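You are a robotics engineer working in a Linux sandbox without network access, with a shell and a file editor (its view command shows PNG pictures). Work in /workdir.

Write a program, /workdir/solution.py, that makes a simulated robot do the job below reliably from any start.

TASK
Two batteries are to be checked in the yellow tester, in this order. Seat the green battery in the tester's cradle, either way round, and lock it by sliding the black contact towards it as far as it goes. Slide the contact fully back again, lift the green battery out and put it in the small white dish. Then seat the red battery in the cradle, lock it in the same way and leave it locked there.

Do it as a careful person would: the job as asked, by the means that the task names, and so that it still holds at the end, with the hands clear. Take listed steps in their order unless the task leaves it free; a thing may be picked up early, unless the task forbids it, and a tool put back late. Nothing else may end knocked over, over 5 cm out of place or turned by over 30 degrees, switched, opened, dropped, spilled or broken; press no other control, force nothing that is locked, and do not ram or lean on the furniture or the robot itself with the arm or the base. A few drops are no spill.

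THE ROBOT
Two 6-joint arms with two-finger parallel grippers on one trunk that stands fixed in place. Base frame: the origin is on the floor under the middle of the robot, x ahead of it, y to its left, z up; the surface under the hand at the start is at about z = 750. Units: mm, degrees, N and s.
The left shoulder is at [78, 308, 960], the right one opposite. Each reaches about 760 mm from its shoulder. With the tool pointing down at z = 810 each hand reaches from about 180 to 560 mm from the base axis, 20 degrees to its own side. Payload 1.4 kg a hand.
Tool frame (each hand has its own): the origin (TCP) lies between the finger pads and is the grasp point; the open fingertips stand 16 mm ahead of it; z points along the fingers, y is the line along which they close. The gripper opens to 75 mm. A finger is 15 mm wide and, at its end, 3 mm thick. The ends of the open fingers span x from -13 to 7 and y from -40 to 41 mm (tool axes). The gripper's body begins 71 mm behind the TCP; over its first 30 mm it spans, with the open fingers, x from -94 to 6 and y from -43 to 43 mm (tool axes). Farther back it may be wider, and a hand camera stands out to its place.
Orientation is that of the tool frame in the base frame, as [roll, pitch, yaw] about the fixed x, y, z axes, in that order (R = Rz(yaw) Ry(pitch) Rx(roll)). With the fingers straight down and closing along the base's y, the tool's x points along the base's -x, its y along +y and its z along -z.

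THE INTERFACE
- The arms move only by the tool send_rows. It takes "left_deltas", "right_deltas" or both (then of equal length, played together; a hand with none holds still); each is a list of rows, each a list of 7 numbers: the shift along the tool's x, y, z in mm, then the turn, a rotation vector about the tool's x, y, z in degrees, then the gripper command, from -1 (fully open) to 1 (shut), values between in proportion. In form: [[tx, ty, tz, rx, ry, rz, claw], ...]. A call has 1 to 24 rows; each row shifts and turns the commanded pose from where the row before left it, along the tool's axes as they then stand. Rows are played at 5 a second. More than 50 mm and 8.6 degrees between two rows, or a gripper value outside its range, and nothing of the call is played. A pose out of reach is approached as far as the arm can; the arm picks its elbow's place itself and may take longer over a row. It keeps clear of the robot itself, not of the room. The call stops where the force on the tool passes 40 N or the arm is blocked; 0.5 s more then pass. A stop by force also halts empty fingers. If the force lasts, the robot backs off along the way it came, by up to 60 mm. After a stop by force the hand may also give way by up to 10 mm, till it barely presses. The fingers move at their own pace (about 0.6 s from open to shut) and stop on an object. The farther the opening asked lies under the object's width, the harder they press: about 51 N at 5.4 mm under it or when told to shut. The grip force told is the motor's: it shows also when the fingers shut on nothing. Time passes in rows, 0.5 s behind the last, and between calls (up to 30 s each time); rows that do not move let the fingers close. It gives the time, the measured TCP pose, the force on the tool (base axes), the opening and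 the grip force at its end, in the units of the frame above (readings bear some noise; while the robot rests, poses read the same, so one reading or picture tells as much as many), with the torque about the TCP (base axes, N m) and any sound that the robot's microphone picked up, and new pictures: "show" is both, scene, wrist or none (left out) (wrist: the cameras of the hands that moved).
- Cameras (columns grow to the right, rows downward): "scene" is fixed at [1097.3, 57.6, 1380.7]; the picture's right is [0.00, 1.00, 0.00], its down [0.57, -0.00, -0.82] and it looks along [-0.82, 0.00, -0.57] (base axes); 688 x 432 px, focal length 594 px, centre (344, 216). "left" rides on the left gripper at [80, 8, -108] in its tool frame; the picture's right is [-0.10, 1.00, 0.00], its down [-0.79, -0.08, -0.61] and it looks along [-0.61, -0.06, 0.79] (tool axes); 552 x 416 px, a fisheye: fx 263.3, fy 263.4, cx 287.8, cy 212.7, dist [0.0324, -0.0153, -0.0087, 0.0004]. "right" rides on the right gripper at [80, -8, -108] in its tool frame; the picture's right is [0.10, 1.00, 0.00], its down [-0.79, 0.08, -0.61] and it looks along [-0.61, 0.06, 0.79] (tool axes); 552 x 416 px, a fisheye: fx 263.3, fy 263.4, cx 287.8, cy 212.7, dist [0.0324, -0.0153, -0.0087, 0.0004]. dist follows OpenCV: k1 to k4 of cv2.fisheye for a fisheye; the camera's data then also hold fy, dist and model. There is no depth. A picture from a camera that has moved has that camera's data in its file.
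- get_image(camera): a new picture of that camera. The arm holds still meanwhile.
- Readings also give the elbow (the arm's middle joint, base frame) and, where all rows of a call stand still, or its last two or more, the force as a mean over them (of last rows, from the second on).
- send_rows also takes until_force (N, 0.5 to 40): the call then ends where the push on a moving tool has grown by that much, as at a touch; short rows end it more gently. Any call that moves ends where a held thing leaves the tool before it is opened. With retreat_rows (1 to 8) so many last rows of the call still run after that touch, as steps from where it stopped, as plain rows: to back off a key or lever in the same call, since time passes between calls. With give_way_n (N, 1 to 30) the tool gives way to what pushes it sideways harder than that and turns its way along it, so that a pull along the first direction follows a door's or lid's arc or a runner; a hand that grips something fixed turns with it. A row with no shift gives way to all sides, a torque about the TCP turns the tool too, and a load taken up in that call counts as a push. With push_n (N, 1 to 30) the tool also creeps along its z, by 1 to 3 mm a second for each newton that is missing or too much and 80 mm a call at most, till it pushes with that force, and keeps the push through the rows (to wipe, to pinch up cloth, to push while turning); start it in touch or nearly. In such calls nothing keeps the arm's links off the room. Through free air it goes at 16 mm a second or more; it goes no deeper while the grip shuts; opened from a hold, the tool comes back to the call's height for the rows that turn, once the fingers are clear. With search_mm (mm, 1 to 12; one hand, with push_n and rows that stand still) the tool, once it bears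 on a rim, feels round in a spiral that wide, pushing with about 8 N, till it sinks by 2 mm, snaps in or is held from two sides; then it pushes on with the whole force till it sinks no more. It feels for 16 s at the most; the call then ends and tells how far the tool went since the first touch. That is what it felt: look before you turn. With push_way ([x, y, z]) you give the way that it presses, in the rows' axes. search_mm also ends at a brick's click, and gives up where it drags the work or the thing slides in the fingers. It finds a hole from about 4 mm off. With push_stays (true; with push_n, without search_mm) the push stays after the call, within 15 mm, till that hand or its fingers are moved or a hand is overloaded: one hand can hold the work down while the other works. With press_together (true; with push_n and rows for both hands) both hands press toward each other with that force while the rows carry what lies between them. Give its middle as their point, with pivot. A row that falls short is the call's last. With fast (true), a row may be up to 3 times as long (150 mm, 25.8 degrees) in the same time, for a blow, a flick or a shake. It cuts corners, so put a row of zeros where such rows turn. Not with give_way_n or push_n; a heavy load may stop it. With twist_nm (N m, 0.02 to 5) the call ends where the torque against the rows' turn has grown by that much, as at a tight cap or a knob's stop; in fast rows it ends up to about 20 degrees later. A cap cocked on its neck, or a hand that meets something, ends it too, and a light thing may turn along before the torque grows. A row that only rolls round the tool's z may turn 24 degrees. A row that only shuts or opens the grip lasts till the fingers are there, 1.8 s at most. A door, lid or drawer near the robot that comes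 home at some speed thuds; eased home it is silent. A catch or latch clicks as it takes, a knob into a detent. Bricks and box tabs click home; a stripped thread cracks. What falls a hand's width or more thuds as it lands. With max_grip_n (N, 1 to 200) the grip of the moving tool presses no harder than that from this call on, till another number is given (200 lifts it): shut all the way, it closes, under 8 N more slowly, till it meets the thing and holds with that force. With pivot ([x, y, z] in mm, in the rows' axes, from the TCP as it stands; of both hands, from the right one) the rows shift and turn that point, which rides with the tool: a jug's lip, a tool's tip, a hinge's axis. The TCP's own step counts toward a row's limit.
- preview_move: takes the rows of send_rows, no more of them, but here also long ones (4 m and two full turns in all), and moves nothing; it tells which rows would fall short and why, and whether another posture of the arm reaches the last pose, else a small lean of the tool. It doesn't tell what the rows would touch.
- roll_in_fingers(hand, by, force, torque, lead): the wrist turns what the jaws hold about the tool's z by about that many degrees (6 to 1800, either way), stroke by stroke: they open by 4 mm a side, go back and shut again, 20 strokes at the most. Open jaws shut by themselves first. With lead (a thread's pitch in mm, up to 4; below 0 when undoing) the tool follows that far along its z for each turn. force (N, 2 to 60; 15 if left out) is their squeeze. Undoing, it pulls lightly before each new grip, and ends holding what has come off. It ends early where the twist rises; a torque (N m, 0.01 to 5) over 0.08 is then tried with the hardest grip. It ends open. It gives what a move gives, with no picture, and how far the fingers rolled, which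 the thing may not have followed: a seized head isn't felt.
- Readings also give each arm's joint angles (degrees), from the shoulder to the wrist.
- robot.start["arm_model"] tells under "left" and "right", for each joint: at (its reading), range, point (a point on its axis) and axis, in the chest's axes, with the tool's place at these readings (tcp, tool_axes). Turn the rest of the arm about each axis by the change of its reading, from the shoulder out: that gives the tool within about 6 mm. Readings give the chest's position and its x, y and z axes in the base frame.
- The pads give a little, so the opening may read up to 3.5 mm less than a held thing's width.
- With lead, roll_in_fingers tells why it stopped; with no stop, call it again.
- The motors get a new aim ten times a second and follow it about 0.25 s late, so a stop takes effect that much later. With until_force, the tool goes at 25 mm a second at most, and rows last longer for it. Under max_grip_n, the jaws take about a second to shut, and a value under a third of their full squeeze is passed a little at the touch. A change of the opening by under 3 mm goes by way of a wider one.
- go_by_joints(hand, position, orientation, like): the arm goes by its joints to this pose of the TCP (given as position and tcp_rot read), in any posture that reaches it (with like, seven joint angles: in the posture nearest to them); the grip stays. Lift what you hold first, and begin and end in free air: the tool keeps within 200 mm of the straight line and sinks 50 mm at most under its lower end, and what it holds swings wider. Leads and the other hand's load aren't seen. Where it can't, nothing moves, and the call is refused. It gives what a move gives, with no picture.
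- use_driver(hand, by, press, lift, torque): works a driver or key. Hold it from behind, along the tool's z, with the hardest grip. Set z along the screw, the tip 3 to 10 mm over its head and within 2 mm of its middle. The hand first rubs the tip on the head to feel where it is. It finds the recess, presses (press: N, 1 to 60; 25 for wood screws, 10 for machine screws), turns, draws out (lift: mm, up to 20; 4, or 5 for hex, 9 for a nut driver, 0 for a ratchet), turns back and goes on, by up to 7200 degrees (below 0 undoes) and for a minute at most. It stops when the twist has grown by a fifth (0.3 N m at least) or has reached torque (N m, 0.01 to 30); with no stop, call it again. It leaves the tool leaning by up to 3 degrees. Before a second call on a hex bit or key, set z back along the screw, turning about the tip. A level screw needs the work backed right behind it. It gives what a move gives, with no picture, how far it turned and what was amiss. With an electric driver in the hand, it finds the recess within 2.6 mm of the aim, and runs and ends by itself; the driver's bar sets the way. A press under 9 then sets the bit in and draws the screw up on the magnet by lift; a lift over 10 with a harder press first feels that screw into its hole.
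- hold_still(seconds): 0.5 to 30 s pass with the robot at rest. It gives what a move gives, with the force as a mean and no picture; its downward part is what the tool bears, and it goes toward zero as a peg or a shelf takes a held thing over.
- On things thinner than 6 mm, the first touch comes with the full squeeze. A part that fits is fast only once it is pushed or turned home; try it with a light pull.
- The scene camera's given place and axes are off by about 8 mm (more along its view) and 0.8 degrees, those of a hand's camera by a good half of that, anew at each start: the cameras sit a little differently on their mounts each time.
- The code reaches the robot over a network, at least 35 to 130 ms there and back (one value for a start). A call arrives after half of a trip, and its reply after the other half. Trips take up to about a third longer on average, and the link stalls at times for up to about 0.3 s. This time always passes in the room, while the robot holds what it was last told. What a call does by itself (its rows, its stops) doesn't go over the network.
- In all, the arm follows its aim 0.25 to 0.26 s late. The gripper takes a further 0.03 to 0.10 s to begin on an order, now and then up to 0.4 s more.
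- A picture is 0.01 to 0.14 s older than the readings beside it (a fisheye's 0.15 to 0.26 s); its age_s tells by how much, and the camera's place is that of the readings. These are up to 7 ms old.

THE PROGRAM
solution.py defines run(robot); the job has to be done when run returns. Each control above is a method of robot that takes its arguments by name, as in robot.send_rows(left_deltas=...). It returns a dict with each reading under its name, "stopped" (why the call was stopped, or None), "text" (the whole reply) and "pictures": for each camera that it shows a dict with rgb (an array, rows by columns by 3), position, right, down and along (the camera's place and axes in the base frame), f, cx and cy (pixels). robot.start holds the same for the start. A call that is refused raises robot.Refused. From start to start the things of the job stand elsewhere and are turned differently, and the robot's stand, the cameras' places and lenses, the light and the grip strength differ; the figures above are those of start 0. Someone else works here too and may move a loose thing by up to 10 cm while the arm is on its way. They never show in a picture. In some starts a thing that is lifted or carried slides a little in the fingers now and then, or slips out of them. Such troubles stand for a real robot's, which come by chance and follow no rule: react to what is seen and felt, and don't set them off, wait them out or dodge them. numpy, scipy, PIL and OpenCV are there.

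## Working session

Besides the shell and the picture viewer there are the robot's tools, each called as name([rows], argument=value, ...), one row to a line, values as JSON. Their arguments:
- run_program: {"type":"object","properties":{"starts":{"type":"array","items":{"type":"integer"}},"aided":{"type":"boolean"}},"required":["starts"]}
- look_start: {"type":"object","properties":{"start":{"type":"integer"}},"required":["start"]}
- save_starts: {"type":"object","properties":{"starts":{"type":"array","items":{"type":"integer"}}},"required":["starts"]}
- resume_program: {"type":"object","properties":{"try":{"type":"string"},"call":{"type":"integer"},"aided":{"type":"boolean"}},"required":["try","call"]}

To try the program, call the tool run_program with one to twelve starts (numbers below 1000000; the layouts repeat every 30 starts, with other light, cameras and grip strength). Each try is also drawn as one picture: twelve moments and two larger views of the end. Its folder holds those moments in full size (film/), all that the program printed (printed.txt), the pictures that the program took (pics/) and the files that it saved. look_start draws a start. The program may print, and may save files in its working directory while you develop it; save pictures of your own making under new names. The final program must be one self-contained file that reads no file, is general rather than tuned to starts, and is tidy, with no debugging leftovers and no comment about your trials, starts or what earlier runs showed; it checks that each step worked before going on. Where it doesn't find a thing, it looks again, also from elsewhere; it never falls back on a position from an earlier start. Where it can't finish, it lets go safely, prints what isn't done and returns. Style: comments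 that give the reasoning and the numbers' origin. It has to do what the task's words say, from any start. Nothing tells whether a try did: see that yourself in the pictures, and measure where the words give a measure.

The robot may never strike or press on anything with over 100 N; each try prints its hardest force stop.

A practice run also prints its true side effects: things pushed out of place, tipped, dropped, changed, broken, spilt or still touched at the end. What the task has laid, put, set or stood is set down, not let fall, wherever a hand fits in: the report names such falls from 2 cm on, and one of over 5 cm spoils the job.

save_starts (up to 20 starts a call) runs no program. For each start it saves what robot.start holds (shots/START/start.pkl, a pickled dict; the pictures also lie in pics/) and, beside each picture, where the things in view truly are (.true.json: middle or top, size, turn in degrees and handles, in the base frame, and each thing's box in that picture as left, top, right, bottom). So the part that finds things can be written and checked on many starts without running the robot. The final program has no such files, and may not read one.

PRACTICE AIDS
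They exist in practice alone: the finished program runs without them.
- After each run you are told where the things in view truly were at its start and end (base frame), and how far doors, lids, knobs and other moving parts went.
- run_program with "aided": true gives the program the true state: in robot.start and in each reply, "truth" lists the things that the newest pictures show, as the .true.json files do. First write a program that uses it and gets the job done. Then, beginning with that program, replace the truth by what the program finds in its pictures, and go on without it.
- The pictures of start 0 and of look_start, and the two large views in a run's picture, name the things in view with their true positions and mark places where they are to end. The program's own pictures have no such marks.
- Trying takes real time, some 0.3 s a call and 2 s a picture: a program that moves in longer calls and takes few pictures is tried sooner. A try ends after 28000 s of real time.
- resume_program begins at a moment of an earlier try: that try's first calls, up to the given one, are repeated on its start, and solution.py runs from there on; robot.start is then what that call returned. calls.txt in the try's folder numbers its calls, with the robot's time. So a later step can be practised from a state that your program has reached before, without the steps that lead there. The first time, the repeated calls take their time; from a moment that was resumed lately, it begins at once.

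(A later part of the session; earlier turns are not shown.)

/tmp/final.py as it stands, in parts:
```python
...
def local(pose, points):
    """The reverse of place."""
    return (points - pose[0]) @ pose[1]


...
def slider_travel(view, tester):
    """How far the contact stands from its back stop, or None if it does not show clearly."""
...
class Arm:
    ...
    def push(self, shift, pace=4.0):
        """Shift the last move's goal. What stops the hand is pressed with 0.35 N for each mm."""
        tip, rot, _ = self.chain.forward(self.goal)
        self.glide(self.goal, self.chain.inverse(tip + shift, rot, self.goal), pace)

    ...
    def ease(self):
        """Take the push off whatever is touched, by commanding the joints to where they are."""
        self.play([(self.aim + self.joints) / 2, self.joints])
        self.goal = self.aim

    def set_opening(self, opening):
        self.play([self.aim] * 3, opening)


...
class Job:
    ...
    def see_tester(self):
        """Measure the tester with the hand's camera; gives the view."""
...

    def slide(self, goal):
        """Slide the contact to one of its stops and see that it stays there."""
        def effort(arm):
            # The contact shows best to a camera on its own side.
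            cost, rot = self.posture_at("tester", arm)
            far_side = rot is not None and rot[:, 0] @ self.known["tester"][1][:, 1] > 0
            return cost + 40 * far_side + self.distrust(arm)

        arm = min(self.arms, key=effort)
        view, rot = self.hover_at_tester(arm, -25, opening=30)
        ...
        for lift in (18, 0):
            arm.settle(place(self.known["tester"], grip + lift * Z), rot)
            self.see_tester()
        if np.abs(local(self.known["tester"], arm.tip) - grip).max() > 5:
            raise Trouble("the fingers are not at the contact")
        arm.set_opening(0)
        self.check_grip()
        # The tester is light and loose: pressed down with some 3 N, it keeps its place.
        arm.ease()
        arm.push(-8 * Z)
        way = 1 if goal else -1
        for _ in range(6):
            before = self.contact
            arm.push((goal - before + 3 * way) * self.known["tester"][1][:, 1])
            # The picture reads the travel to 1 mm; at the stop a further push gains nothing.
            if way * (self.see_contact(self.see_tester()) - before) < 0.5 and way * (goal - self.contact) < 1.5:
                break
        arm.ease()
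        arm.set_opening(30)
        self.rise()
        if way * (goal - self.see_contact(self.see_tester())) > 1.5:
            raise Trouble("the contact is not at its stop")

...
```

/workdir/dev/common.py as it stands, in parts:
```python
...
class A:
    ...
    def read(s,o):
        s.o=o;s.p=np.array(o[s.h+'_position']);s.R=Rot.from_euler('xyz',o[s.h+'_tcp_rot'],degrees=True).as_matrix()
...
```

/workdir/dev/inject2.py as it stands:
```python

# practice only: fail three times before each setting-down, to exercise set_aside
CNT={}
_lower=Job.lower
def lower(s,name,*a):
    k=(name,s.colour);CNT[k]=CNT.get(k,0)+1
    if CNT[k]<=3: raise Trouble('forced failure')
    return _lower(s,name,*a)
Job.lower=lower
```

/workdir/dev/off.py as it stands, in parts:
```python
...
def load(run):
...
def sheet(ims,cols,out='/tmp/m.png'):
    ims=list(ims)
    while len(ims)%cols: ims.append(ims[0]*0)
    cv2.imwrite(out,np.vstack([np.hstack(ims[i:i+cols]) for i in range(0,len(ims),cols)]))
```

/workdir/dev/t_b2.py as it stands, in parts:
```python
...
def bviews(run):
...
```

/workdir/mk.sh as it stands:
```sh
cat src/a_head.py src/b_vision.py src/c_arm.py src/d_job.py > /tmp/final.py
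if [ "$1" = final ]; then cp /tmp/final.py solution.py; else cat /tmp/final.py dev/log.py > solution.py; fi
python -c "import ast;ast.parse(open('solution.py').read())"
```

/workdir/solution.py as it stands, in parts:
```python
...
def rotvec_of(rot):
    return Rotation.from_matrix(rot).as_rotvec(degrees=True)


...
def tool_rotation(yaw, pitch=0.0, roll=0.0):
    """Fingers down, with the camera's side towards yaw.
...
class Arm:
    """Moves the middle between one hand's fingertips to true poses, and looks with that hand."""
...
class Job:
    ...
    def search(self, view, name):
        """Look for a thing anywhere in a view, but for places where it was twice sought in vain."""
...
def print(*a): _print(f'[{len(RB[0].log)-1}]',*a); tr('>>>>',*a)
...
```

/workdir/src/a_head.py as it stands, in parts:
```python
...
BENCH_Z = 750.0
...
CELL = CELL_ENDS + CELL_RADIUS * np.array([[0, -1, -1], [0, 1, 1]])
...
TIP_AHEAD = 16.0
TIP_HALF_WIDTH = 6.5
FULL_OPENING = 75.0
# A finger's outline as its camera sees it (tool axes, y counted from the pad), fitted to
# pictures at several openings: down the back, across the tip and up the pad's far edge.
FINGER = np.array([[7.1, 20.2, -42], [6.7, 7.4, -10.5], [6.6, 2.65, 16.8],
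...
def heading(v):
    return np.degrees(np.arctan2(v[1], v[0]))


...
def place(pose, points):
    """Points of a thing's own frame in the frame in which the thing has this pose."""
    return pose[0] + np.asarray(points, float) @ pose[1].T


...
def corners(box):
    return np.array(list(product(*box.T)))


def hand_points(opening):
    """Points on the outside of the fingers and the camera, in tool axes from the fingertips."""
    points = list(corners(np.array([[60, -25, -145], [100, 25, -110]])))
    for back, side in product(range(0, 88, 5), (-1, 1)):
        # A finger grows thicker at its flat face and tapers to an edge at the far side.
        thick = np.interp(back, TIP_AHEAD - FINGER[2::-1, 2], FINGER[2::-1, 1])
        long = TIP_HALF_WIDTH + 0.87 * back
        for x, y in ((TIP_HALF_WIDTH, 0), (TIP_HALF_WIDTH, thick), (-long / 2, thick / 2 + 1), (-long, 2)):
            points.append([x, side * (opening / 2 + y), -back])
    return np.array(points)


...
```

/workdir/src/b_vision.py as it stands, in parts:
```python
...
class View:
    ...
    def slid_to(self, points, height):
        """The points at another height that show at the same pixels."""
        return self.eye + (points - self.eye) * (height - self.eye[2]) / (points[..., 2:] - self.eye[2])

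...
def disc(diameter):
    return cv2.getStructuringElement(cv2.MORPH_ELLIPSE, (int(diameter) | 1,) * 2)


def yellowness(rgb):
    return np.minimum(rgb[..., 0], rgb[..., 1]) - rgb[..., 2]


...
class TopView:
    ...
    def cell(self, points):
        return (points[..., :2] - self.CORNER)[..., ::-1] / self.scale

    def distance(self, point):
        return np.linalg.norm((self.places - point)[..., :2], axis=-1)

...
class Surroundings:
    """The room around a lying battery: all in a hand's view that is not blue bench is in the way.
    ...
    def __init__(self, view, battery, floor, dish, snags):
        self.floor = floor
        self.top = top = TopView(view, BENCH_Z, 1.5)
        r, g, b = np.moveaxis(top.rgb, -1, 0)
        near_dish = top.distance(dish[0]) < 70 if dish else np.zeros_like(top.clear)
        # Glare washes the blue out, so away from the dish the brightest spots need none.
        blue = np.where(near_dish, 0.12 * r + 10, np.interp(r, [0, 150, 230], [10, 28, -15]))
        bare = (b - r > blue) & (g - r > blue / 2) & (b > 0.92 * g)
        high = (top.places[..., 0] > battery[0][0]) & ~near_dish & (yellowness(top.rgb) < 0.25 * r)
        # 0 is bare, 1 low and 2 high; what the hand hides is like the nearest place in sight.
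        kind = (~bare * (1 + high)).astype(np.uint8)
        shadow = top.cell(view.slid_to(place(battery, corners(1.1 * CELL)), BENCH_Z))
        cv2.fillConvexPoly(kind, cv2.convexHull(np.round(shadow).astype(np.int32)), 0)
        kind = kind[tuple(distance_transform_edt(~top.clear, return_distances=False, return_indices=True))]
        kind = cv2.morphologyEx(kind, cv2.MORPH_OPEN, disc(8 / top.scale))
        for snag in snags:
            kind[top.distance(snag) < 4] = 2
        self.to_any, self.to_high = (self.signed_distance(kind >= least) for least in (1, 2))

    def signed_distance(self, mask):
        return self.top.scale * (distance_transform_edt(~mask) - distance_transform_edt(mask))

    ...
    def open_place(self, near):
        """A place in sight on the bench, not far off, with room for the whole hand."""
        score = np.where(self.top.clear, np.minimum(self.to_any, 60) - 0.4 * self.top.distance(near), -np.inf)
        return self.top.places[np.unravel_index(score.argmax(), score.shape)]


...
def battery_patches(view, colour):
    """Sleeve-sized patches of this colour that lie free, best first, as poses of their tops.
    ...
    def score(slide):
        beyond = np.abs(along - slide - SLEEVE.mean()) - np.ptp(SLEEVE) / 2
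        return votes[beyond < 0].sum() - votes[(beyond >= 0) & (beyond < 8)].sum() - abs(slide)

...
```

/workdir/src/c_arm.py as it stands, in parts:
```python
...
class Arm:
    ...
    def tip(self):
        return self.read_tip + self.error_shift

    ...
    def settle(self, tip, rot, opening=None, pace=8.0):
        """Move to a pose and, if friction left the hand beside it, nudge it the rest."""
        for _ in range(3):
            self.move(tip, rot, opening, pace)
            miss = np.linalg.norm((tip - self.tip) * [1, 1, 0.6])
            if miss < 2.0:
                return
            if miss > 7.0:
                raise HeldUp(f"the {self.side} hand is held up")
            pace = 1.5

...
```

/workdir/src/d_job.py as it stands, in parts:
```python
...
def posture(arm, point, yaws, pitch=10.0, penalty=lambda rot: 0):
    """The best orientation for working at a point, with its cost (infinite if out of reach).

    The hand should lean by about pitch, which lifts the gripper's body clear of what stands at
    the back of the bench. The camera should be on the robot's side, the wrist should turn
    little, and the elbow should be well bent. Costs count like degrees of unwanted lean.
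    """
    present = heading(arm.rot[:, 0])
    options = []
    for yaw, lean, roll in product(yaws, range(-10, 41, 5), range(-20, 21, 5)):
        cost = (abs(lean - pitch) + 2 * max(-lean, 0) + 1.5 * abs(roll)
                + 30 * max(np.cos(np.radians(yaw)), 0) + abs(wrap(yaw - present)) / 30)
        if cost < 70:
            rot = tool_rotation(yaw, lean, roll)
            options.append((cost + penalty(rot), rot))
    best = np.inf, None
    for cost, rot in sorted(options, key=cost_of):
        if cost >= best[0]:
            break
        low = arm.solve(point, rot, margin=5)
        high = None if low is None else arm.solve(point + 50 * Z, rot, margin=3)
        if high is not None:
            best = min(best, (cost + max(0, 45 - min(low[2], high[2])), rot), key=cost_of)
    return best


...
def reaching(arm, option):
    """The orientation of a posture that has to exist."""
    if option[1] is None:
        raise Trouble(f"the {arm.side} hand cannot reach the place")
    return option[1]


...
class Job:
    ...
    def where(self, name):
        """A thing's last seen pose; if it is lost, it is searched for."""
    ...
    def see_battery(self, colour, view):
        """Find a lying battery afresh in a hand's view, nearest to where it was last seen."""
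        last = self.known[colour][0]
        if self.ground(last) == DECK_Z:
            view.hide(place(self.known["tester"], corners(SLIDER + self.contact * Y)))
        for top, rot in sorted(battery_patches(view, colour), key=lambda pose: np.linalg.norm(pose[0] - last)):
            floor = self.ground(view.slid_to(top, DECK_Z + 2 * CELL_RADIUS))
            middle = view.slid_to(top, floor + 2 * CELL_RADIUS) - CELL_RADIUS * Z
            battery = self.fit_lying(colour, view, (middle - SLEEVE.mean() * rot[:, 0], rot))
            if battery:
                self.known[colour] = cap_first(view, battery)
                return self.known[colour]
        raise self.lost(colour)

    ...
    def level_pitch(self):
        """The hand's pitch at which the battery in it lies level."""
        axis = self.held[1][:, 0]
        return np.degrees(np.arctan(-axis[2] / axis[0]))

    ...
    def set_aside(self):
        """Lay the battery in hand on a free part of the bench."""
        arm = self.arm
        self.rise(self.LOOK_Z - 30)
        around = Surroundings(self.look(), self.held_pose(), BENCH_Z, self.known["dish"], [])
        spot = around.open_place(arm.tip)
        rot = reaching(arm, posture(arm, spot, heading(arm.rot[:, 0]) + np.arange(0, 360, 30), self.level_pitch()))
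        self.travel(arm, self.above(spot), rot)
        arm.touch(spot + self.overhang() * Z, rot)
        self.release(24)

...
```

View /tmp/m.png

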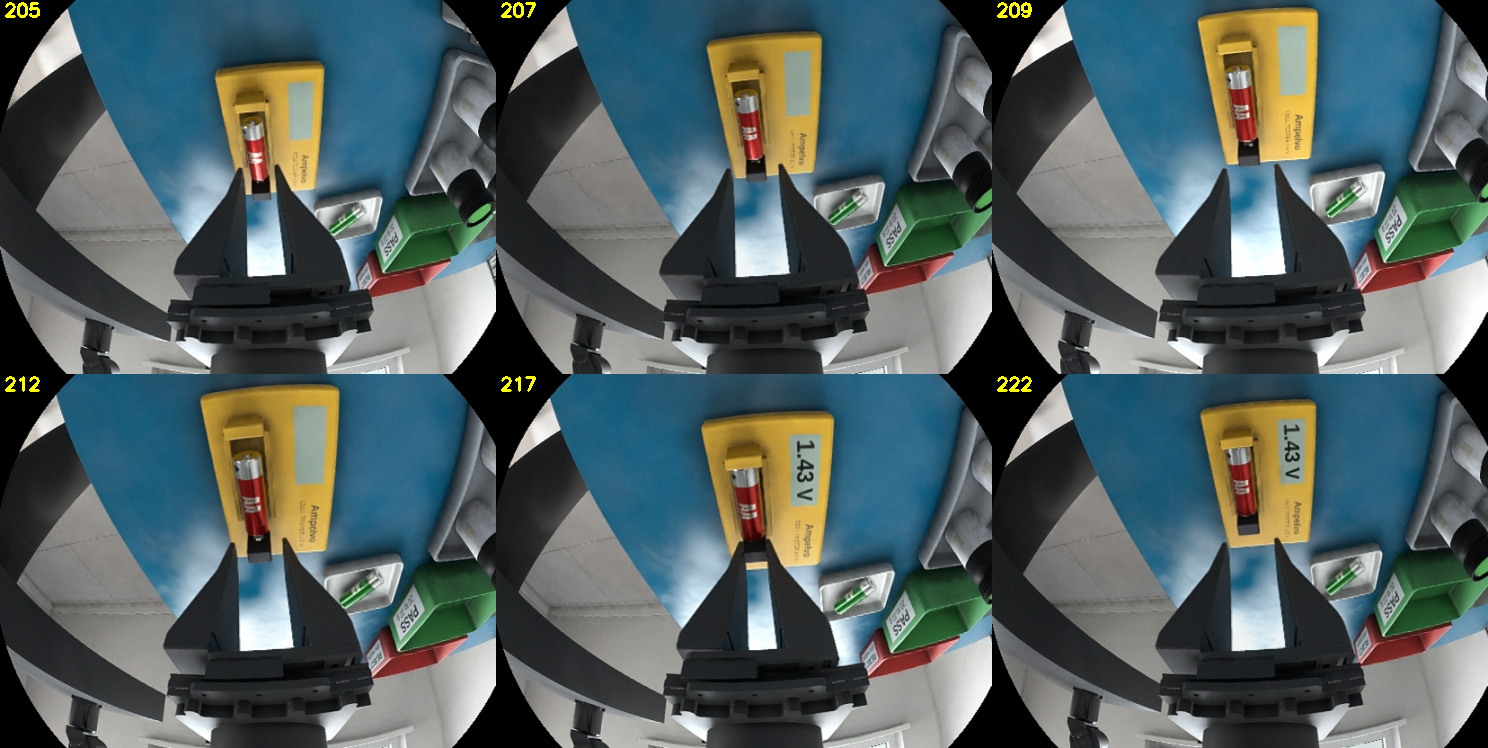

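```bash
cd /workdir; python - <<'E'
p='src/d_job.py';s=open(p).read()
old=s[s.index("        way = 1 if goal else -1\n"):s.index("        arm.ease()\n        arm.set_opening(30)\n")]
new='''        way = 1 if goal else -1
        for _ in range(6):
            gain = self.push_contact(goal - self.contact + 3 * way)
            # The picture reads the travel to 1 mm; at the stop a further push gains nothing.
            if way * gain < 0.5 and way * (goal - self.contact) < 1.5:
                break
'''
s=s.replace(old,new)
s=s.replace('''    def slide(self, goal):
''','''    def push_contact(self, shift):
        """Push the gripped contact along its way; gives how far it went."""
        arm, before = self.arm, self.contact
        start = local(self.known["tester"], arm.tip)[1]
        arm.push(shift * self.known["tester"][1][:, 1])
        view = self.see_tester()
        travel = slider_travel(view, self.known["tester"])
        if travel is None:
            # Hidden between the fingers, it has gone as far as they have.
            travel = before + local(self.known["tester"], arm.tip)[1] - start
        self.contact = travel
        return travel - before

    def slide(self, goal):
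''')
open(p,'w').write(s)
E
sh mk.sh; cat dev/inject2.py >> solution.py; awk 'length>110{print FILENAME": "FNR": "length}' src/*.py; python -m pyflakes /tmp/final.py 2>&1 | head; python - <<'E'
import ast,re,collections
s=open('/tmp/final.py').read();t=ast.parse(s)
names=[n.name for n in ast.walk(t) if isinstance(n,(ast.FunctionDef,ast.ClassDef))]+[x.id for n in ast.walk(t) if isinstance(n,ast.Assign) for tg in n.targets for x in ast.walk(tg) if isinstance(x,ast.Name)]+[a.asname or a.name for n in ast.walk(t) if isinstance(n,(ast.Import,ast.ImportFrom)) for a in n.names]
code=re.sub(r'""".*?"""|#.*','',s,flags=0)
print([n for n in set(names) if len(re.findall(r'\b'+n+r'\b',code))<2])
E
```

```text
src/d_job.py: 190: 111
src/d_job.py: 562: 115
python3.13: No module named pyflakes
['run']
```

run_program(starts=[213,249], aided=true)

```text
start 213: the program ran to its end; ended at 299 s after 230 calls; force stops 0; side effects: none; picture: runs/022_start213/film.png
truly, at the start (base frame, mm): aa battery middle [512.0, 101.0, 757.0], turned 38.0 degrees; tester cradle top [421.0, 3.0, 764.0], turned -90.0 degrees; contact slider middle [421.0, -36.0, 775.0], slid to 0.0 (shut 0.0, open 16.0); white weighing dish middle [510.0, -121.0, 757.0], turned 9.0 degrees; aa battery middle [371.0, -267.0, 757.0], turned -111.0 degrees; cell tester middle [435.0, 0.0, 765.0], turned -90.0 degrees; green-spot cap middle [611.0, -39.0, 821.0], turned -40.0 degrees; green-topped cylinder middle [611.0, -39.0, 789.0], turned -40.0 degrees; pass bin middle [645.0, -155.0, 775.0], turned -90.0 degrees; reject bin middle [645.0, -285.0, 775.0], turned -90.0 degrees; front belt selector middle [596.0, 328.0, 802.0], turned to 0.0 degrees (shut -45.0, open 45.0); blue-spot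 cap middle [611.0, 33.0, 821.0], turned -90.0 degrees; rear belt selector middle [596.0, 262.0, 802.0], turned to 0.0 degrees (shut -45.0, open 45.0); orange-spot cap middle [679.0, -39.0, 821.0], turned 60.0 degrees; speed table note middle [619.0, 429.0, 751.0], its own corners [[567.0, 479.0, 750.0], [567.0, 379.0, 750.0], [672.0, 379.0, 750.0], [672.0, 479.0, 750.0]], 100% lying open; blue-topped cylinder middle [611.0, 33.0, 789.0], turned -90.0 degrees
truly, at the end (base frame, mm): aa battery middle [509.0, -120.0, 761.0], turned -126.0 degrees; tester cradle top [420.0, 3.0, 764.0], turned -90.0 degrees; contact slider middle [420.0, -20.0, 775.0], slid to 16.0 (shut 0.0, open 16.0); white weighing dish middle [510.0, -121.0, 757.0], turned 9.0 degrees; aa battery middle [421.0, 11.0, 771.0], turned -90.0 degrees; front belt selector middle [596.0, 328.0, 802.0], turned to 0.0 degrees (shut -45.0, open 45.0); rear belt selector middle [596.0, 262.0, 802.0], turned to 0.0 degrees (shut -45.0, open 45.0); speed table note middle [619.0, 429.0, 751.0], its own corners [[567.0, 479.0, 750.0], [567.0, 379.0, 750.0], [672.0, 379.0, 750.0], [672.0, 479.0, 750.0]], 100% lying open; speed dial middle [596.0, 196.0, 802.0], turned to 90.0 degrees (shut 0.0, open 180.0); power switch middle [659.0, 340.0, 796.0], turned to 11.0 degrees (shut -11.0, open 11.0); reject bin middle [645.0, -285.0, 775.0], turned -90.0 degrees; front drive wheel middle [691.0, 534.0, 801.0], turned to 0.0 degrees (shut 0.0, open 360.0); mode dial middle [596.0, 131.0, 802.0], turned to 0.0 degrees (shut 0.0, open 60.0); jog button middle [659.0, 215.0, 794.0], slid to -0.0 (shut 0.0, open 3.0); reset button middle [659.0, 180.0, 794.0], slid to -0.0 (shut 0.0, open 3.0)
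truly, parts that move: contact slider slides from 0 (shut) to 16 (open) mm: 0 at the start, 0 to 16.1 on the way, 16 at the end; front belt selector turns from -45 (shut) to 45 (open) degrees: 0 at the start, 0 to 0 on the way, 0 at the end; rear belt selector turns from -45 (shut) to 45 (open) degrees: 0 at the start, 0 to 0 on the way, 0 at the end; power switch turns from -11 (shut) to 11 (open) degrees: 11 at the start, 11 to 11 on the way, 11 at the end; speed dial turns from 0 (shut) to 180 (open) degrees: 90 at the start, 90 to 90 on the way, 90 at the end; mode dial turns from 0 (shut) to 60 (open) degrees: 0 at the start, 0 to 0 on the way, 0 at the end; emergency stop button slides from 0 (shut) to 6 (open) mm: 0 at the start, 0 to 0 on the way, 0 at the end; reset button slides from 0 (shut) to 3 (open) mm: -0 at the start, -0 to -0 on the way, -0 at the end
[19] seat and lock the green battery: forced failure
[22] seat and lock the green battery: forced failure
[25] seat and lock the green battery: forced failure
[121] put the green battery in the dish: forced failure
[124] put the green battery in the dish: forced failure
[127] put the green battery in the dish: forced failure
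[169] seat and lock the red battery: forced failure
[172] seat and lock the red battery: forced failure
[175] seat and lock the red battery: forced failure
[230] Done.

start 249: the program ran to its end; ended at 387 s after 275 calls; force stops 0; side effects: none; picture: runs/022_start249/film.png
truly, at the start (base frame, mm): aa battery middle [319.0, 44.0, 757.0], turned -148.0 degrees; tester cradle top [371.0, -47.0, 764.0], turned -90.0 degrees; contact slider middle [371.0, -86.0, 775.0], slid to 0.0 (shut 0.0, open 16.0); white weighing dish middle [402.0, -246.0, 757.0], turned -96.0 degrees; aa battery middle [292.0, -165.0, 757.0], turned -25.0 degrees; cell tester middle [385.0, -50.0, 765.0], turned -90.0 degrees; green-spot cap middle [561.0, -89.0, 821.0], turned -40.0 degrees; green-topped cylinder middle [561.0, -89.0, 789.0], turned -40.0 degrees; pass bin middle [595.0, -205.0, 775.0], turned -90.0 degrees; blue-spot cap middle [561.0, -17.0, 821.0], turned -90.0 degrees; mode dial middle [546.0, 81.0, 802.0], turned to 0.0 degrees (shut 0.0, open 60.0); reject bin middle [595.0, -335.0, 775.0], turned -90.0 degrees; blue-topped cylinder middle [561.0, -17.0, 789.0], turned -90.0 degrees; orange-spot cap middle [629.0, -89.0, 821.0], turned 60.0 degrees; speed dial middle [546.0, 146.0, 802.0], turned to 90.0 degrees (shut 0.0, open 180.0); orange-topped cylinder middle [629.0, -89.0, 789.0], turned 60.0 degrees
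truly, at the end (base frame, mm): aa battery middle [403.0, -248.0, 761.0], turned -96.0 degrees; tester cradle top [370.0, -46.0, 764.0], turned -91.0 degrees; contact slider middle [369.0, -69.0, 775.0], slid to 16.0 (shut 0.0, open 16.0); white weighing dish middle [403.0, -247.0, 757.0], turned -96.0 degrees; aa battery middle [370.0, -38.0, 771.0], turned 89.0 degrees; front belt selector middle [546.0, 278.0, 802.0], turned to 0.0 degrees (shut -45.0, open 45.0); speed table note middle [569.0, 379.0, 751.0], its own corners [[517.0, 429.0, 750.0], [517.0, 329.0, 750.0], [622.0, 329.0, 750.0], [622.0, 429.0, 750.0]], 100% lying open; reject bin middle [595.0, -335.0, 775.0], turned -90.0 degrees; rear belt selector middle [546.0, 212.0, 802.0], turned to 0.0 degrees (shut -45.0, open 45.0); power switch middle [609.0, 290.0, 796.0], turned to 11.0 degrees (shut -11.0, open 11.0); front drive wheel middle [641.0, 484.0, 801.0], turned to 0.0 degrees (shut 0.0, open 360.0); speed dial middle [546.0, 146.0, 802.0], turned to 90.0 degrees (shut 0.0, open 180.0); pass bin middle [595.0, -205.0, 775.0], turned -90.0 degrees; cell tester middle [384.0, -50.0, 765.0], turned -91.0 degrees; jog button middle [609.0, 165.0, 794.0], slid to -0.0 (shut 0.0, open 3.0); green-spot cap middle [561.0, -89.0, 821.0], turned -40.0 degrees
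truly, parts that move: contact slider slides from 0 (shut) to 16 (open) mm: 0 at the start, 0 to 16.1 on the way, 16 at the end; mode dial turns from 0 (shut) to 60 (open) degrees: 0 at the start, 0 to 0 on the way, 0 at the end; speed dial turns from 0 (shut) to 180 (open) degrees: 90 at the start, 90 to 90 on the way, 90 at the end; rear belt selector turns from -45 (shut) to 45 (open) degrees: 0 at the start, 0 to 0 on the way, 0 at the end; emergency stop button slides from 0 (shut) to 6 (open) mm: 0 at the start, 0 to 0 on the way, 0 at the end; front belt selector turns from -45 (shut) to 45 (open) degrees: 0 at the start, 0 to 0 on the way, 0 at the end; power switch turns from -11 (shut) to 11 (open) degrees: 11 at the start, 11 to 11 on the way, 11 at the end; front drive wheel turns from 0 (shut) to 360 (open) degrees: 0 at the start, 0 to 0 on the way, 0 at the end
[16] seat and lock the green battery: the left arm's move ended early: out of reach
[23] seat and lock the green battery: the left hand is held up
[60] seat and lock the green battery: forced failure
[82] seat and lock the green battery: forced failure
[85] seat and lock the green battery: forced failure
[156] put the green battery in the dish: forced failure
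[159] put the green battery in the dish: forced failure
[162] put the green battery in the dish: forced failure
[209] seat and lock the red battery: forced failure
[212] seat and lock the red battery: forced failure
[215] seat and lock the red battery: forced failure
[275] Done.
```

```bash
cd /workdir; awk '$1<=62' runs/022_start249/trace.txt | cut -c1-170; python - <<'E'
import pickle
log=pickle.load(open('runs/022_start249/log.pkl','rb'))
print(log[16][2]['text'][:1500])
E
```

```text
  0 fit_tester [365.5 -47.  799. ] yaw 0.2 dip 2.0 sup 0.96 seen 1.0
  0 fit_tester [393.3 -53.  797.3] yaw -180.0 dip -2.6 sup 0.73 seen 1.0
  0 fit_dish None
  0 find_dish None
  0 battery_patches [array([286.3,  43.8, 764.5])]
  0 battery_patches [array([ 266.4, -168.8,  764.5])]
  0 == seat ['green']
  0 == pick_up ['green', 'tester']
  1     r to [ 300. -420.  900.] err [-0.3 -0.9 -1.6] rot [-0.3  0.7  0.1] w 74.9 t 6.0 
  2     l to [342.7 -28.1 864. ] err [-0.4  1.4 -2.5] rot [0.2 0.3 0.2] w 74.9 t 11.2 
  2   posture yaw 90 pitch 10 roll 0 q [ 50.  38.  76.  59.  84. -39.]
  4 fit_tester [372.5 -43.8 765. ] yaw -1.4 dip -0.0 sup 0.94 seen 0.97
  4 fit_tester [400.4 -50.4 764.9] yaw 178.6 dip -0.4 sup 0.67 seen 0.97
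  4   tip in T [-30.6  19.2  96. ] err -1.49 [-1.7  0.1  0. ]
  6     l to [286.3  43.8 805.6] err [ 0.6 -0.7  0.3] rot [-0.2  0.2  0.1] w 30.4 t 19.4 
  6   posture yaw -148 pitch 10 roll 0 q [ 47.  25. 110.  44. 101.  79.]
  7 battery_patches [array([266.4, 100.3, 764.5])]
  7 fit_battery [270.7 107.6 754.8] yaw 81.3 dip 0.8 sup 0.96 seen 1.0
  7 cap_first (array([270.7, 107.6, 754.8]), 81)
  9     l to [270.7 107.6 805.6] err [-0.8  0.5  0.2] rot [-0.  -0.2  0.1] w 30.4 t 28.1 
  9   posture yaw 81 pitch 10 roll 0 q [ 45.  14. 126.  35.  83. -53.]
 10 battery_patches [array([270.1, 103.9, 764.5])]
 10 fit_battery [270.2 108.2 754.5] yaw 81.5 dip -0.8 sup 0.98 seen 0.98
 10 cap_first (array([270.2, 108.2, 754.5]), 82)
 10 == pull_clear ['green']
 11     l to [272.2 107.9 805.6] err [ 0.2 -0.1  1.2] rot [-0.2 -0.4 -0.1] w 30.4 t 34.2 
 11   posture yaw 171 pitch 10 roll 0 q [ 42.  14. 126.  33.  97.  33.]
 12 battery_patches [array([263. , 104.4, 764.5])]
 12 fit_battery [269.7 109.1 754.5] yaw 82.7 dip -0.2 sup 1.0 seen 1.0
 12 cap_first (array([269.7, 109.1, 754.5]), 83)
 12 == shut_on ['green', 60, 750.0]
 13     l to [271.7 108.8 772. ] err [-3.1  2.1 -2. ] rot [0.3 0.3 0.1] w 60.5 t 36.5 
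 14     l to [271.7 108.8 772. ] err [ 0.6 -0.5 -0.7] rot [ 0.2  0.3 -0.2] w 60.5 t 38.1 
 15 fit_battery [269.9 108.6 753.6] yaw 82.7 dip -0.2 sup 0.96 seen 1.0
 16     l to [271.9 108.3 742. ] err [-1.7  0.7 12.7] rot [ 0.4  0.7 -0.1] w 60.5 t 40.2 
 16 >>>> seat and lock the green battery: the left arm's move ended early: out of reach
 16 == recover []
 18     l to [270.2 109.1 797.6] err [-1.6  1.9 -3.9] rot [ 0.2 -0.   0. ] w 60.5 t 43.2 
 18 == seat ['green']
 18 == pick_up ['green', 'tester']
 19     l to [269.9 108.6 805.6] err [-2.5  2.  -2.1] rot [0.4 0.  0.1] w 30.4 t 48.4 
 19   posture yaw 83 pitch 10 roll 0 q [ 45.  14. 126.  35.  84. -52.]
 20 battery_patches [array([269.3, 103.8, 764.5])]
 20 fit_battery [269.5 107.3 754.6] yaw 81.4 dip -0.8 sup 0.96 seen 0.98
 20 cap_first (array([269.5, 107.3, 754.6]), 81)
 20 == pull_clear ['green']
 21     l to [271.5 107.  805.6] err [-2.   2.4 -1.6] rot [0.5 0.1 0.1] w 30.4 t 54.4 
 21   posture yaw 171 pitch 10 roll 0 q [ 42.  14. 126.  33.  97.  33.]
 22 battery_patches [array([263.2, 104.3, 764.5])]
 22 fit_battery [270.4 108.9 754.1] yaw 82.3 dip -0.3 sup 0.96 seen 1.0
 22 cap_first (array([270.4, 108.9, 754.1]), 82)
 22 == shut_on ['green', 60, 750.0]
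 23     l to [272.3 108.6 772. ] err [-4.8  4.6 -4.9] rot [0.7 1.  0.2] w 60.5 t 56.7 
 23 >>>> seat and lock the green battery: the left hand is held up
 23 == recover []
 25     l to [267.  113.6 797.6] err [ 0.1  0.9 -0.9] rot [0.  0.  0.1] w 60.5 t 59.4 
 25 == seat ['green']
 25 == pick_up ['green', 'tester']
 26     l to [267.1 114.5 840. ] err [-1.3  1.3  0.4] rot [ 0.4  0.1 -0.2] w 60.5 t 60.9 
 27     l to [300. 420. 900.] err [-1.8  2.6 -1.3] rot [0.3 0.5 0. ] w 60.5 t 65.1 
 28     r to [372.  -64.3 864. ] err [ 0.3 -0.5 -2.6] rot [-0.2  0.3 -0. ] w 74.9 t 69.9 
 28   posture yaw -92 pitch 10 roll 0 q [ 38.  29.  90.  54.  82. -50.]
 30 fit_tester [366.3 -45.7 765.6] yaw -3.9 dip 1.6 sup 0.99 seen 1.0
 30 fit_tester [393.8 -53.6 764.8] yaw 176.1 dip -1.7 sup 0.72 seen 1.0
 30   tip in T [  4.7 -17.   96.3] err -1.17 [-1.1 -1.5  0. ]
 31     r to [270.4 108.9 805.6] err [ 0.4 -1.3 -0.3] rot [-0.  -0.3 -0.3] w 29.6 t 73.5 
 31   posture yaw -98 pitch 10 roll 0 q [ 63.  47.  73.  50.  85. -19.]
 32 battery_patches [array([261.3, 102.5, 764.5])]
 32 fit_battery [261.6 107.5 759.6] yaw 79.1 dip -0.3 sup 0.98 seen 1.0
 32 cap_first (array([261.6, 107.5, 759.6]), 79)
 32 == pull_clear ['green']
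 33     r to [264.6 123.2 805.6] err [-0.1 -0.8 -0.5] rot [-0.2 -0.1  0.1] w 29.6 t 75.9 
 33   posture yaw -103 pitch 10 roll 10 q [ 60.  54.  61.  58.  76. -17.]
 34 battery_patches [array([262.5, 101.5, 764.5])]
 34 fit_battery [262.8 106.  761. ] yaw 78.6 dip -0.4 sup 1.0 seen 1.0
 34 cap_first (array([262.8, 106. , 761. ]), 79)
 34 == shut_on ['green', 22, 750.0]
 35     r to [265.8 121.7 772. ] err [-1.1  0.8 -0.7] rot [-0.3  0.2  0. ] w 21.8 t 78.2 
 36 fit_battery [261.8 106.7 760.6] yaw 79.1 dip 0.1 sup 0.98 seen 1.0
 37     r to [264.9 122.4 742. ] err [-0.  -0.9 15.2] rot [-0.3  0.1 -0. ] w 21.4 t 81.1 
 39 fit_battery [262.3 106.5 761.6] yaw 78.5 dip -0.0 sup 0.96 seen 1.0
 41     r to [264.9 121.4 775.8] err [ 0.6  0.2 -0.5] rot [ 0.1 -0.   0. ] w 12.9 t 85.1 
 42     r to [326.3 118.8 775.8] err [ 0.6 -0.6 -0.6] rot [-0.1 -0.1  0.4] w 12.9 t 87.5 
 43     r to [326.9 118.2 750.8] err [0.4 0.3 6.5] rot [-0.  -0.1 -0.1] w 12.9 t 89.9 
 46     r to [327.9 119.5 797.6] err [-0.  -0.4  0. ] rot [-0.1  0.1  0. ] w 21.8 t 94.0 
 47     r to [323.9 103.2 805.6] err [ 1.2 -0.7  0.1] rot [-0.2  0.1 -0.1] w 30.0 t 96.0 
 47   posture yaw -101 pitch 10 roll 0 q [ 56.  54.  61.  56.  84. -22.]
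 48 battery_patches [array([323.3, 100. , 764.5])]
 48 fit_battery [323.6 104.6 759.8] yaw 83.3 dip -0.6 sup 0.96 seen 1.0
 48 cap_first (array([323.6, 104.6, 759.8]), 83)
 48 == grip_battery ['green', 30, 750.0]
 48 == shut_on ['green', 30, 750.0]
 49     r to [323.6 104.6 772. ] err [-1.  -2.3 -3.1] rot [-0.3  0.3 -0. ] w 30.0 t 98.5 
 50     r to [323.6 104.6 772. ] err [2.1 1.6 1.4] rot [ 0.1 -0.4 -0.1] w 30.0 t 100.1 
 51     r to [323.6 104.6 772. ] err [0.5 0.  0. ] rot [-0.  -0.1  0.1] w 30.0 t 101.5 
 52 fit_battery [322.8 103.5 760. ] yaw 83.6 dip -0.5 sup 0.96 seen 1.0
 53     r to [322.8 103.5 742. ] err [-0.3  0.2 11.5] rot [ 0.1  0.2 -0.1] w 30.0 t 104.4 
 55 fit_battery [323.1 102.5 759.9] yaw 83.3 dip -0.2 sup 0.83 seen 1.0
 57     r to [322.9 103.2 799.7] err [-0.5 -0.6 -0.7] rot [-0.1  0.   0.1] w 13.3 t 108.9 
 58 slide_of 0.0
 58   held [-0.3  0.  -5.3] [-0.98, 0.0, 0.17]
 59     r to [368.8 -47.5 799.6] err [0.2 1.8 0.2] rot [0.  0.1 0. ] w 13.3 t 111.6 
 59   posture yaw -94 pitch 10 roll 0 q [ 40.  36.  94.  44.  81. -46.]
 60 fit_tester [368.3 -48.  764.4] yaw -4.2 dip -0.0 sup 0.94 seen 0.91
 60   tip in T [ 0.5  2.4 35.4] err -1.61 [-1.2 -1.4  0. ]
 60 >>>> seat and lock the green battery: forced failure
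 60 == recover []
 61 == set_aside []
 62     r to [368.3 -46.4 840. ] err [-0.2 -0.5  0.4] rot [-0.2  0.2 -0.2] w 13.3 t 114.1 
time_s: 40.2
left_position: [267.6, 108.8, 772.0]
left_tcp_rot: [178.0, 9.1, 171.1]
left_force: [0.1, 0.6, 2.5]
left_moment: [0.01, 0.03, -0.03]
left_gripper_width: 60.5
left_gripper_force: 0.1
left_joint angles: [41.7, 22.7, 0.0, 128.9, 21.9, 96.6, 32.6]
left_elbow: [151.1, 218.9, 1204.1]
left hand out of reach, approached as far as the arm can: row 7 (row 7: the arm would meet the robot's body; short by 3.0 mm and 0.0 degrees)
right_position: [300.9, -422.3, 914.5]
right_tcp_rot: [-179.6, -0.4, 180.0]
right_force: [-0.6, 0.0, 0.7]
right_moment: [0.02, 0.05, -0.03]
right_gripper_width: 74.9
right_gripper_force: 0.1
right_joint angles: [-23.0, 10.4, 0.0, 108.4, 61.5, 90.6, -22.9]
right_elbow: [122.0, -326.0, 1219.9]
left joints allow a turn about the tool's z of: [100.0, 0.0]
chest position: [0.1, -0.1, 959.9]
chest axes: [[1.0, 0.0, 0.0], [0.0, 1.0, 0.0], [0.0, 0.0, 1.0]]
```

```bash
cd /workdir; sh mk.sh final; cat >> solution.py <<'E'

def run(robot):
    import re
    for side in ('left','right'):
        arm=Arm(robot,side);sg=1 if side=='left' else -1
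        for y in (-100,0,100,170,250):
            out=[]
            for yaw,pitch in ((180,20),(180,10),(180,0),(180,-10),(135,10),(225,10),(90,10)):
                rot=tool_rotation(sg*yaw,pitch);pts=[np.array([340,sg*y,z]) for z in (900,750)]+[np.array([x,sg*y,750.]) for x in range(332,200,-8)]
                rows=[];p,r=arm.read_tip-16*arm.read_rot[:,2],arm.read_rot
                for t in pts:
                    q=t-16*rot[:,2];rows.append([*((q-p)@r),*rotvec_of(r.T@rot),-1]);p,r=q,rot
                o=robot.preview_move(**{side+'_deltas':[[float(v) for v in x] for x in rows]})
                m=re.search(r'row (\d+): ([^;]*)',o['text'])
                out.append(f"{yaw}/{pitch}:"+(f"{pts[int(m[1])-1][0]:.0f}{'B' if 'body' in m[2] else '?'}" if m else 'ok'))
                if y==100 and pitch==20 and side=='left': print(o['text'][:500])
            print(side,y,*out)
        break
E
```

```text
(no output)
```

run_program(starts=[9], aided=true)

```text
start 9: the program ran to its end; ended at 3 s after 35 calls; force stops 0; side effects: none; picture: runs/023_start9/film.png
truly, at the start (base frame, mm): aa battery middle [319.0, 44.0, 757.0], turned -148.0 degrees; tester cradle top [371.0, -47.0, 764.0], turned -90.0 degrees; contact slider middle [371.0, -86.0, 775.0], slid to 0.0 (shut 0.0, open 16.0); white weighing dish middle [402.0, -246.0, 757.0], turned -96.0 degrees; aa battery middle [292.0, -165.0, 757.0], turned -25.0 degrees; cell tester middle [385.0, -50.0, 765.0], turned -90.0 degrees; mode dial middle [546.0, 81.0, 802.0], turned to 0.0 degrees (shut 0.0, open 60.0); blue-spot cap middle [561.0, -17.0, 821.0], turned -90.0 degrees; speed dial middle [546.0, 146.0, 802.0], turned to 90.0 degrees (shut 0.0, open 180.0);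 green-spot cap middle [561.0, -89.0, 821.0], turned -40.0 degrees; blue-topped cylinder middle [561.0, -17.0, 789.0], turned -90.0 degrees; green-topped cylinder middle [561.0, -89.0, 789.0], turned -40.0 degrees; rear belt selector middle [546.0, 212.0, 802.0], turned to 0.0 degrees (shut -45.0, open 45.0); emergency stop button middle [608.0, 79.0, 819.0], slid to 0.0 (shut 0.0, open 6.0); pass bin middle [595.0, -205.0, 775.0], turned -90.0 degrees; reject bin middle [595.0, -335.0, 775.0], turned -90.0 degrees
truly, at the end (base frame, mm): aa battery middle [319.0, 44.0, 757.0], turned -148.0 degrees; tester cradle top [371.0, -47.0, 764.0], turned -90.0 degrees; contact slider middle [371.0, -86.0, 775.0], slid to 0.0 (shut 0.0, open 16.0); white weighing dish middle [402.0, -246.0, 757.0], turned -96.0 degrees; aa battery middle [292.0, -165.0, 757.0], turned -25.0 degrees; cell tester middle [385.0, -50.0, 765.0], turned -90.0 degrees; mode dial middle [546.0, 81.0, 802.0], turned to 0.0 degrees (shut 0.0, open 60.0); blue-spot cap middle [561.0, -17.0, 821.0], turned -90.0 degrees; speed dial middle [546.0, 146.0, 802.0], turned to 90.0 degrees (shut 0.0, open 180.0); green-spot cap middle [561.0, -89.0, 821.0], turned -40.0 degrees; blue-topped cylinder middle [561.0, -17.0, 789.0], turned -90.0 degrees; green-topped cylinder middle [561.0, -89.0, 789.0], turned -40.0 degrees; rear belt selector middle [546.0, 212.0, 802.0], turned to 0.0 degrees (shut -45.0, open 45.0); emergency stop button middle [608.0, 79.0, 819.0], slid to 0.0 (shut 0.0, open 6.0); pass bin middle [595.0, -205.0, 775.0], turned -90.0 degrees; reject bin middle [595.0, -335.0, 775.0], turned -90.0 degrees
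truly, parts that move: contact slider slides from 0 (shut) to 16 (open) mm: 0 at the start, 0 to 0 on the way, 0 at the end; mode dial turns from 0 (shut) to 60 (open) degrees: 0 at the start, 0 to 0 on the way, 0 at the end; speed dial turns from 0 (shut) to 180 (open) degrees: 90 at the start, 90 to 90 on the way, 90 at the end; rear belt selector turns from -45 (shut) to 45 (open) degrees: 0 at the start, 0 to 0 on the way, 0 at the end; emergency stop button slides from 0 (shut) to 6 (open) mm: 0 at the start, 0 to 0 on the way, 0 at the end
left -100 180/20:300B 180/10:268B 180/0:340? 180/-10:340? 135/10:340? 225/10:340? 90/10:340?
left 0 180/20:300B 180/10:268B 180/0:ok 180/-10:ok 135/10:236B 225/10:244B 90/10:220B
left hand would fall short: row 7, 8, 9, 10, 11, 12, 13, 14, 15, 16, 17, 18, 19 (row 7: the arm would meet the robot's body; short by 8.0 mm and 0.0 degrees; no clear posture reaches the last pose from here; it does with the tool turned by [0.0, 15.0, 0.0] degrees about the base axes)
left 100 180/20:300B 180/10:268B 180/0:ok 180/-10:ok 135/10:236B 225/10:244B 90/10:220B
left 170 180/20:300B 180/10:268B 180/0:ok 180/-10:ok 135/10:236B 225/10:244B 90/10:220B
left 250 180/20:300B 180/10:268B 180/0:ok 180/-10:ok 135/10:236B 225/10:244B 90/10:220B
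```

```bash
cd /workdir; python - <<'E'
p='src/d_job.py';s=open(p).read()
s=s.replace('''        if cost < 70:
            rot = tool_rotation(yaw, lean, roll)
            options.append((cost + penalty(rot), rot))
''','''        if cost < 70:
            rot = tool_rotation(yaw, lean, roll)
            # The arm refuses to dip its camera towards the trunk within 190 mm of the base's axis.
            if place((point, rot), CAMERA)[0] < 205:
                cost += 3 * max(lean, 0)
            options.append((cost + penalty(rot), rot))
''')
s=s.replace('''        rot = reaching(arm, posture(arm, spot, heading(arm.rot[:, 0]) + np.arange(0, 360, 30), self.level_pitch()))
''','''        rot = reaching(arm, posture(arm, spot, range(0, 360, 30), self.level_pitch()))
''')
s=s.replace('''        for top, rot in sorted(battery_patches(view, colour), key=lambda pose: np.linalg.norm(pose[0] - last)):
''','''        patches = battery_patches(view, colour)
        for top, rot in sorted(patches, key=lambda pose: np.linalg.norm(pose[0] - last)):
''')
open(p,'w').write(s)
p='src/a_head.py';s=open(p).read()
s=s.replace('''FULL_OPENING = 75.0
''','''FULL_OPENING = 75.0
CAMERA = np.array([80, 0, -108 - TIP_AHEAD])  # in tool axes, from the fingertips
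''')
s=s.replace('''    points = list(corners(np.array([[60, -25, -145], [100, 25, -110]])))
''','''    points = list(CAMERA + corners(np.array([[-20, -25, -21], [20, 25, 14]])))
''')
open(p,'w').write(s)
p='src/c_arm.py';s=open(p).read()
s=s.replace('''            if miss > 7.0:
                raise HeldUp''','''            if miss > 12.0 or self.tip[2] - tip[2] > 10.0:
                raise HeldUp''')
open(p,'w').write(s)
p='src/b_vision.py';s=open(p).read()
old=s[s.index("        high = (top.places[..., 0] > battery[0][0])"):s.index("    def signed_distance")]
new='''        known_low = near_dish | (yellowness(top.rgb) > 0.25 * r)
        behind = top.places[..., 0] > battery[0][0]
        # 0 is bare, 1 low and 2 high; what the hand hides is like the nearest place in sight.
        kind = (~bare * (1 + (behind & ~known_low))).astype(np.uint8)
        shadow = top.cell(view.slid_to(place(battery, corners(1.1 * CELL)), BENCH_Z))
        cv2.fillConvexPoly(kind, cv2.convexHull(np.round(shadow).astype(np.int32)), 0)
        kind = kind[tuple(distance_transform_edt(~top.clear, return_distances=False, return_indices=True))]
        kind = cv2.morphologyEx(kind, cv2.MORPH_OPEN, disc(8 / top.scale))
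        for snag in snags:
            kind[top.distance(snag) < 4] = 2
        # Coming from the robot, all before the first blue is the drop at the bench's front edge.
        on_bench = np.logical_or.accumulate((kind != 1) | known_low | behind)
        self.to_unfree = self.signed_distance(kind > 0)
        self.to_any, self.to_high = (self.signed_distance(on_bench & (kind > k)) for k in (0, 1))

'''
s=s.replace(old,new)
s=s.replace('''        score = np.where(self.top.clear, np.minimum(self.to_any, 60) - 0.4 * self.top.distance(near), -np.inf)
''','''        score = np.minimum(self.to_unfree, 60) - 0.4 * self.top.distance(near)
        score[~self.top.clear] = -np.inf
''')
open(p,'w').write(s)
E
sh mk.sh; cat > dev/t_s1.py <<'E'
import sys;A=sys.argv[1:];sys.argv=sys.argv[:1]
exec(open('dev/t_b2.py').read())
ims=[]
for a in A:
    run,K=a.split(':')
    S=pickle.load(open(f'runs/{run}/state.pkl','rb'))
    for k,v,col,pose,held,ok,pic in bviews(run):
        if k==int(K):
            s=Surroundings(v,pose,BENCH_Z,S[k]['known']['dish'],[])
            im=s.top.rgb[...,::-1].astype(np.uint8).copy();im[~s.top.clear]//=3
            for m,c in ((s.to_unfree<0,(0,255,0)),(s.to_any<0,(0,255,255)),(s.to_high<0,(0,0,255))):
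                cv2.drawContours(im,cv2.findContours(m.astype(np.uint8),cv2.RETR_LIST,cv2.CHAIN_APPROX_NONE)[0],-1,c,1)
            cv2.circle(im,tuple(s.top.cell(s.open_place(pose[0])).astype(int)),4,(255,0,255),-1)
            c=int(s.top.cell(pose[0])[0]);c=min(max(c,200),600);ims.append(im[:,c-200:c+200]);break
sheet(ims,3)
E
python dev/t_s1.py 022_start249:7 022_start249:10 022_start249:12 022_start249:32 020_start256:100 022_start249:48
```

```text
(no output)
```

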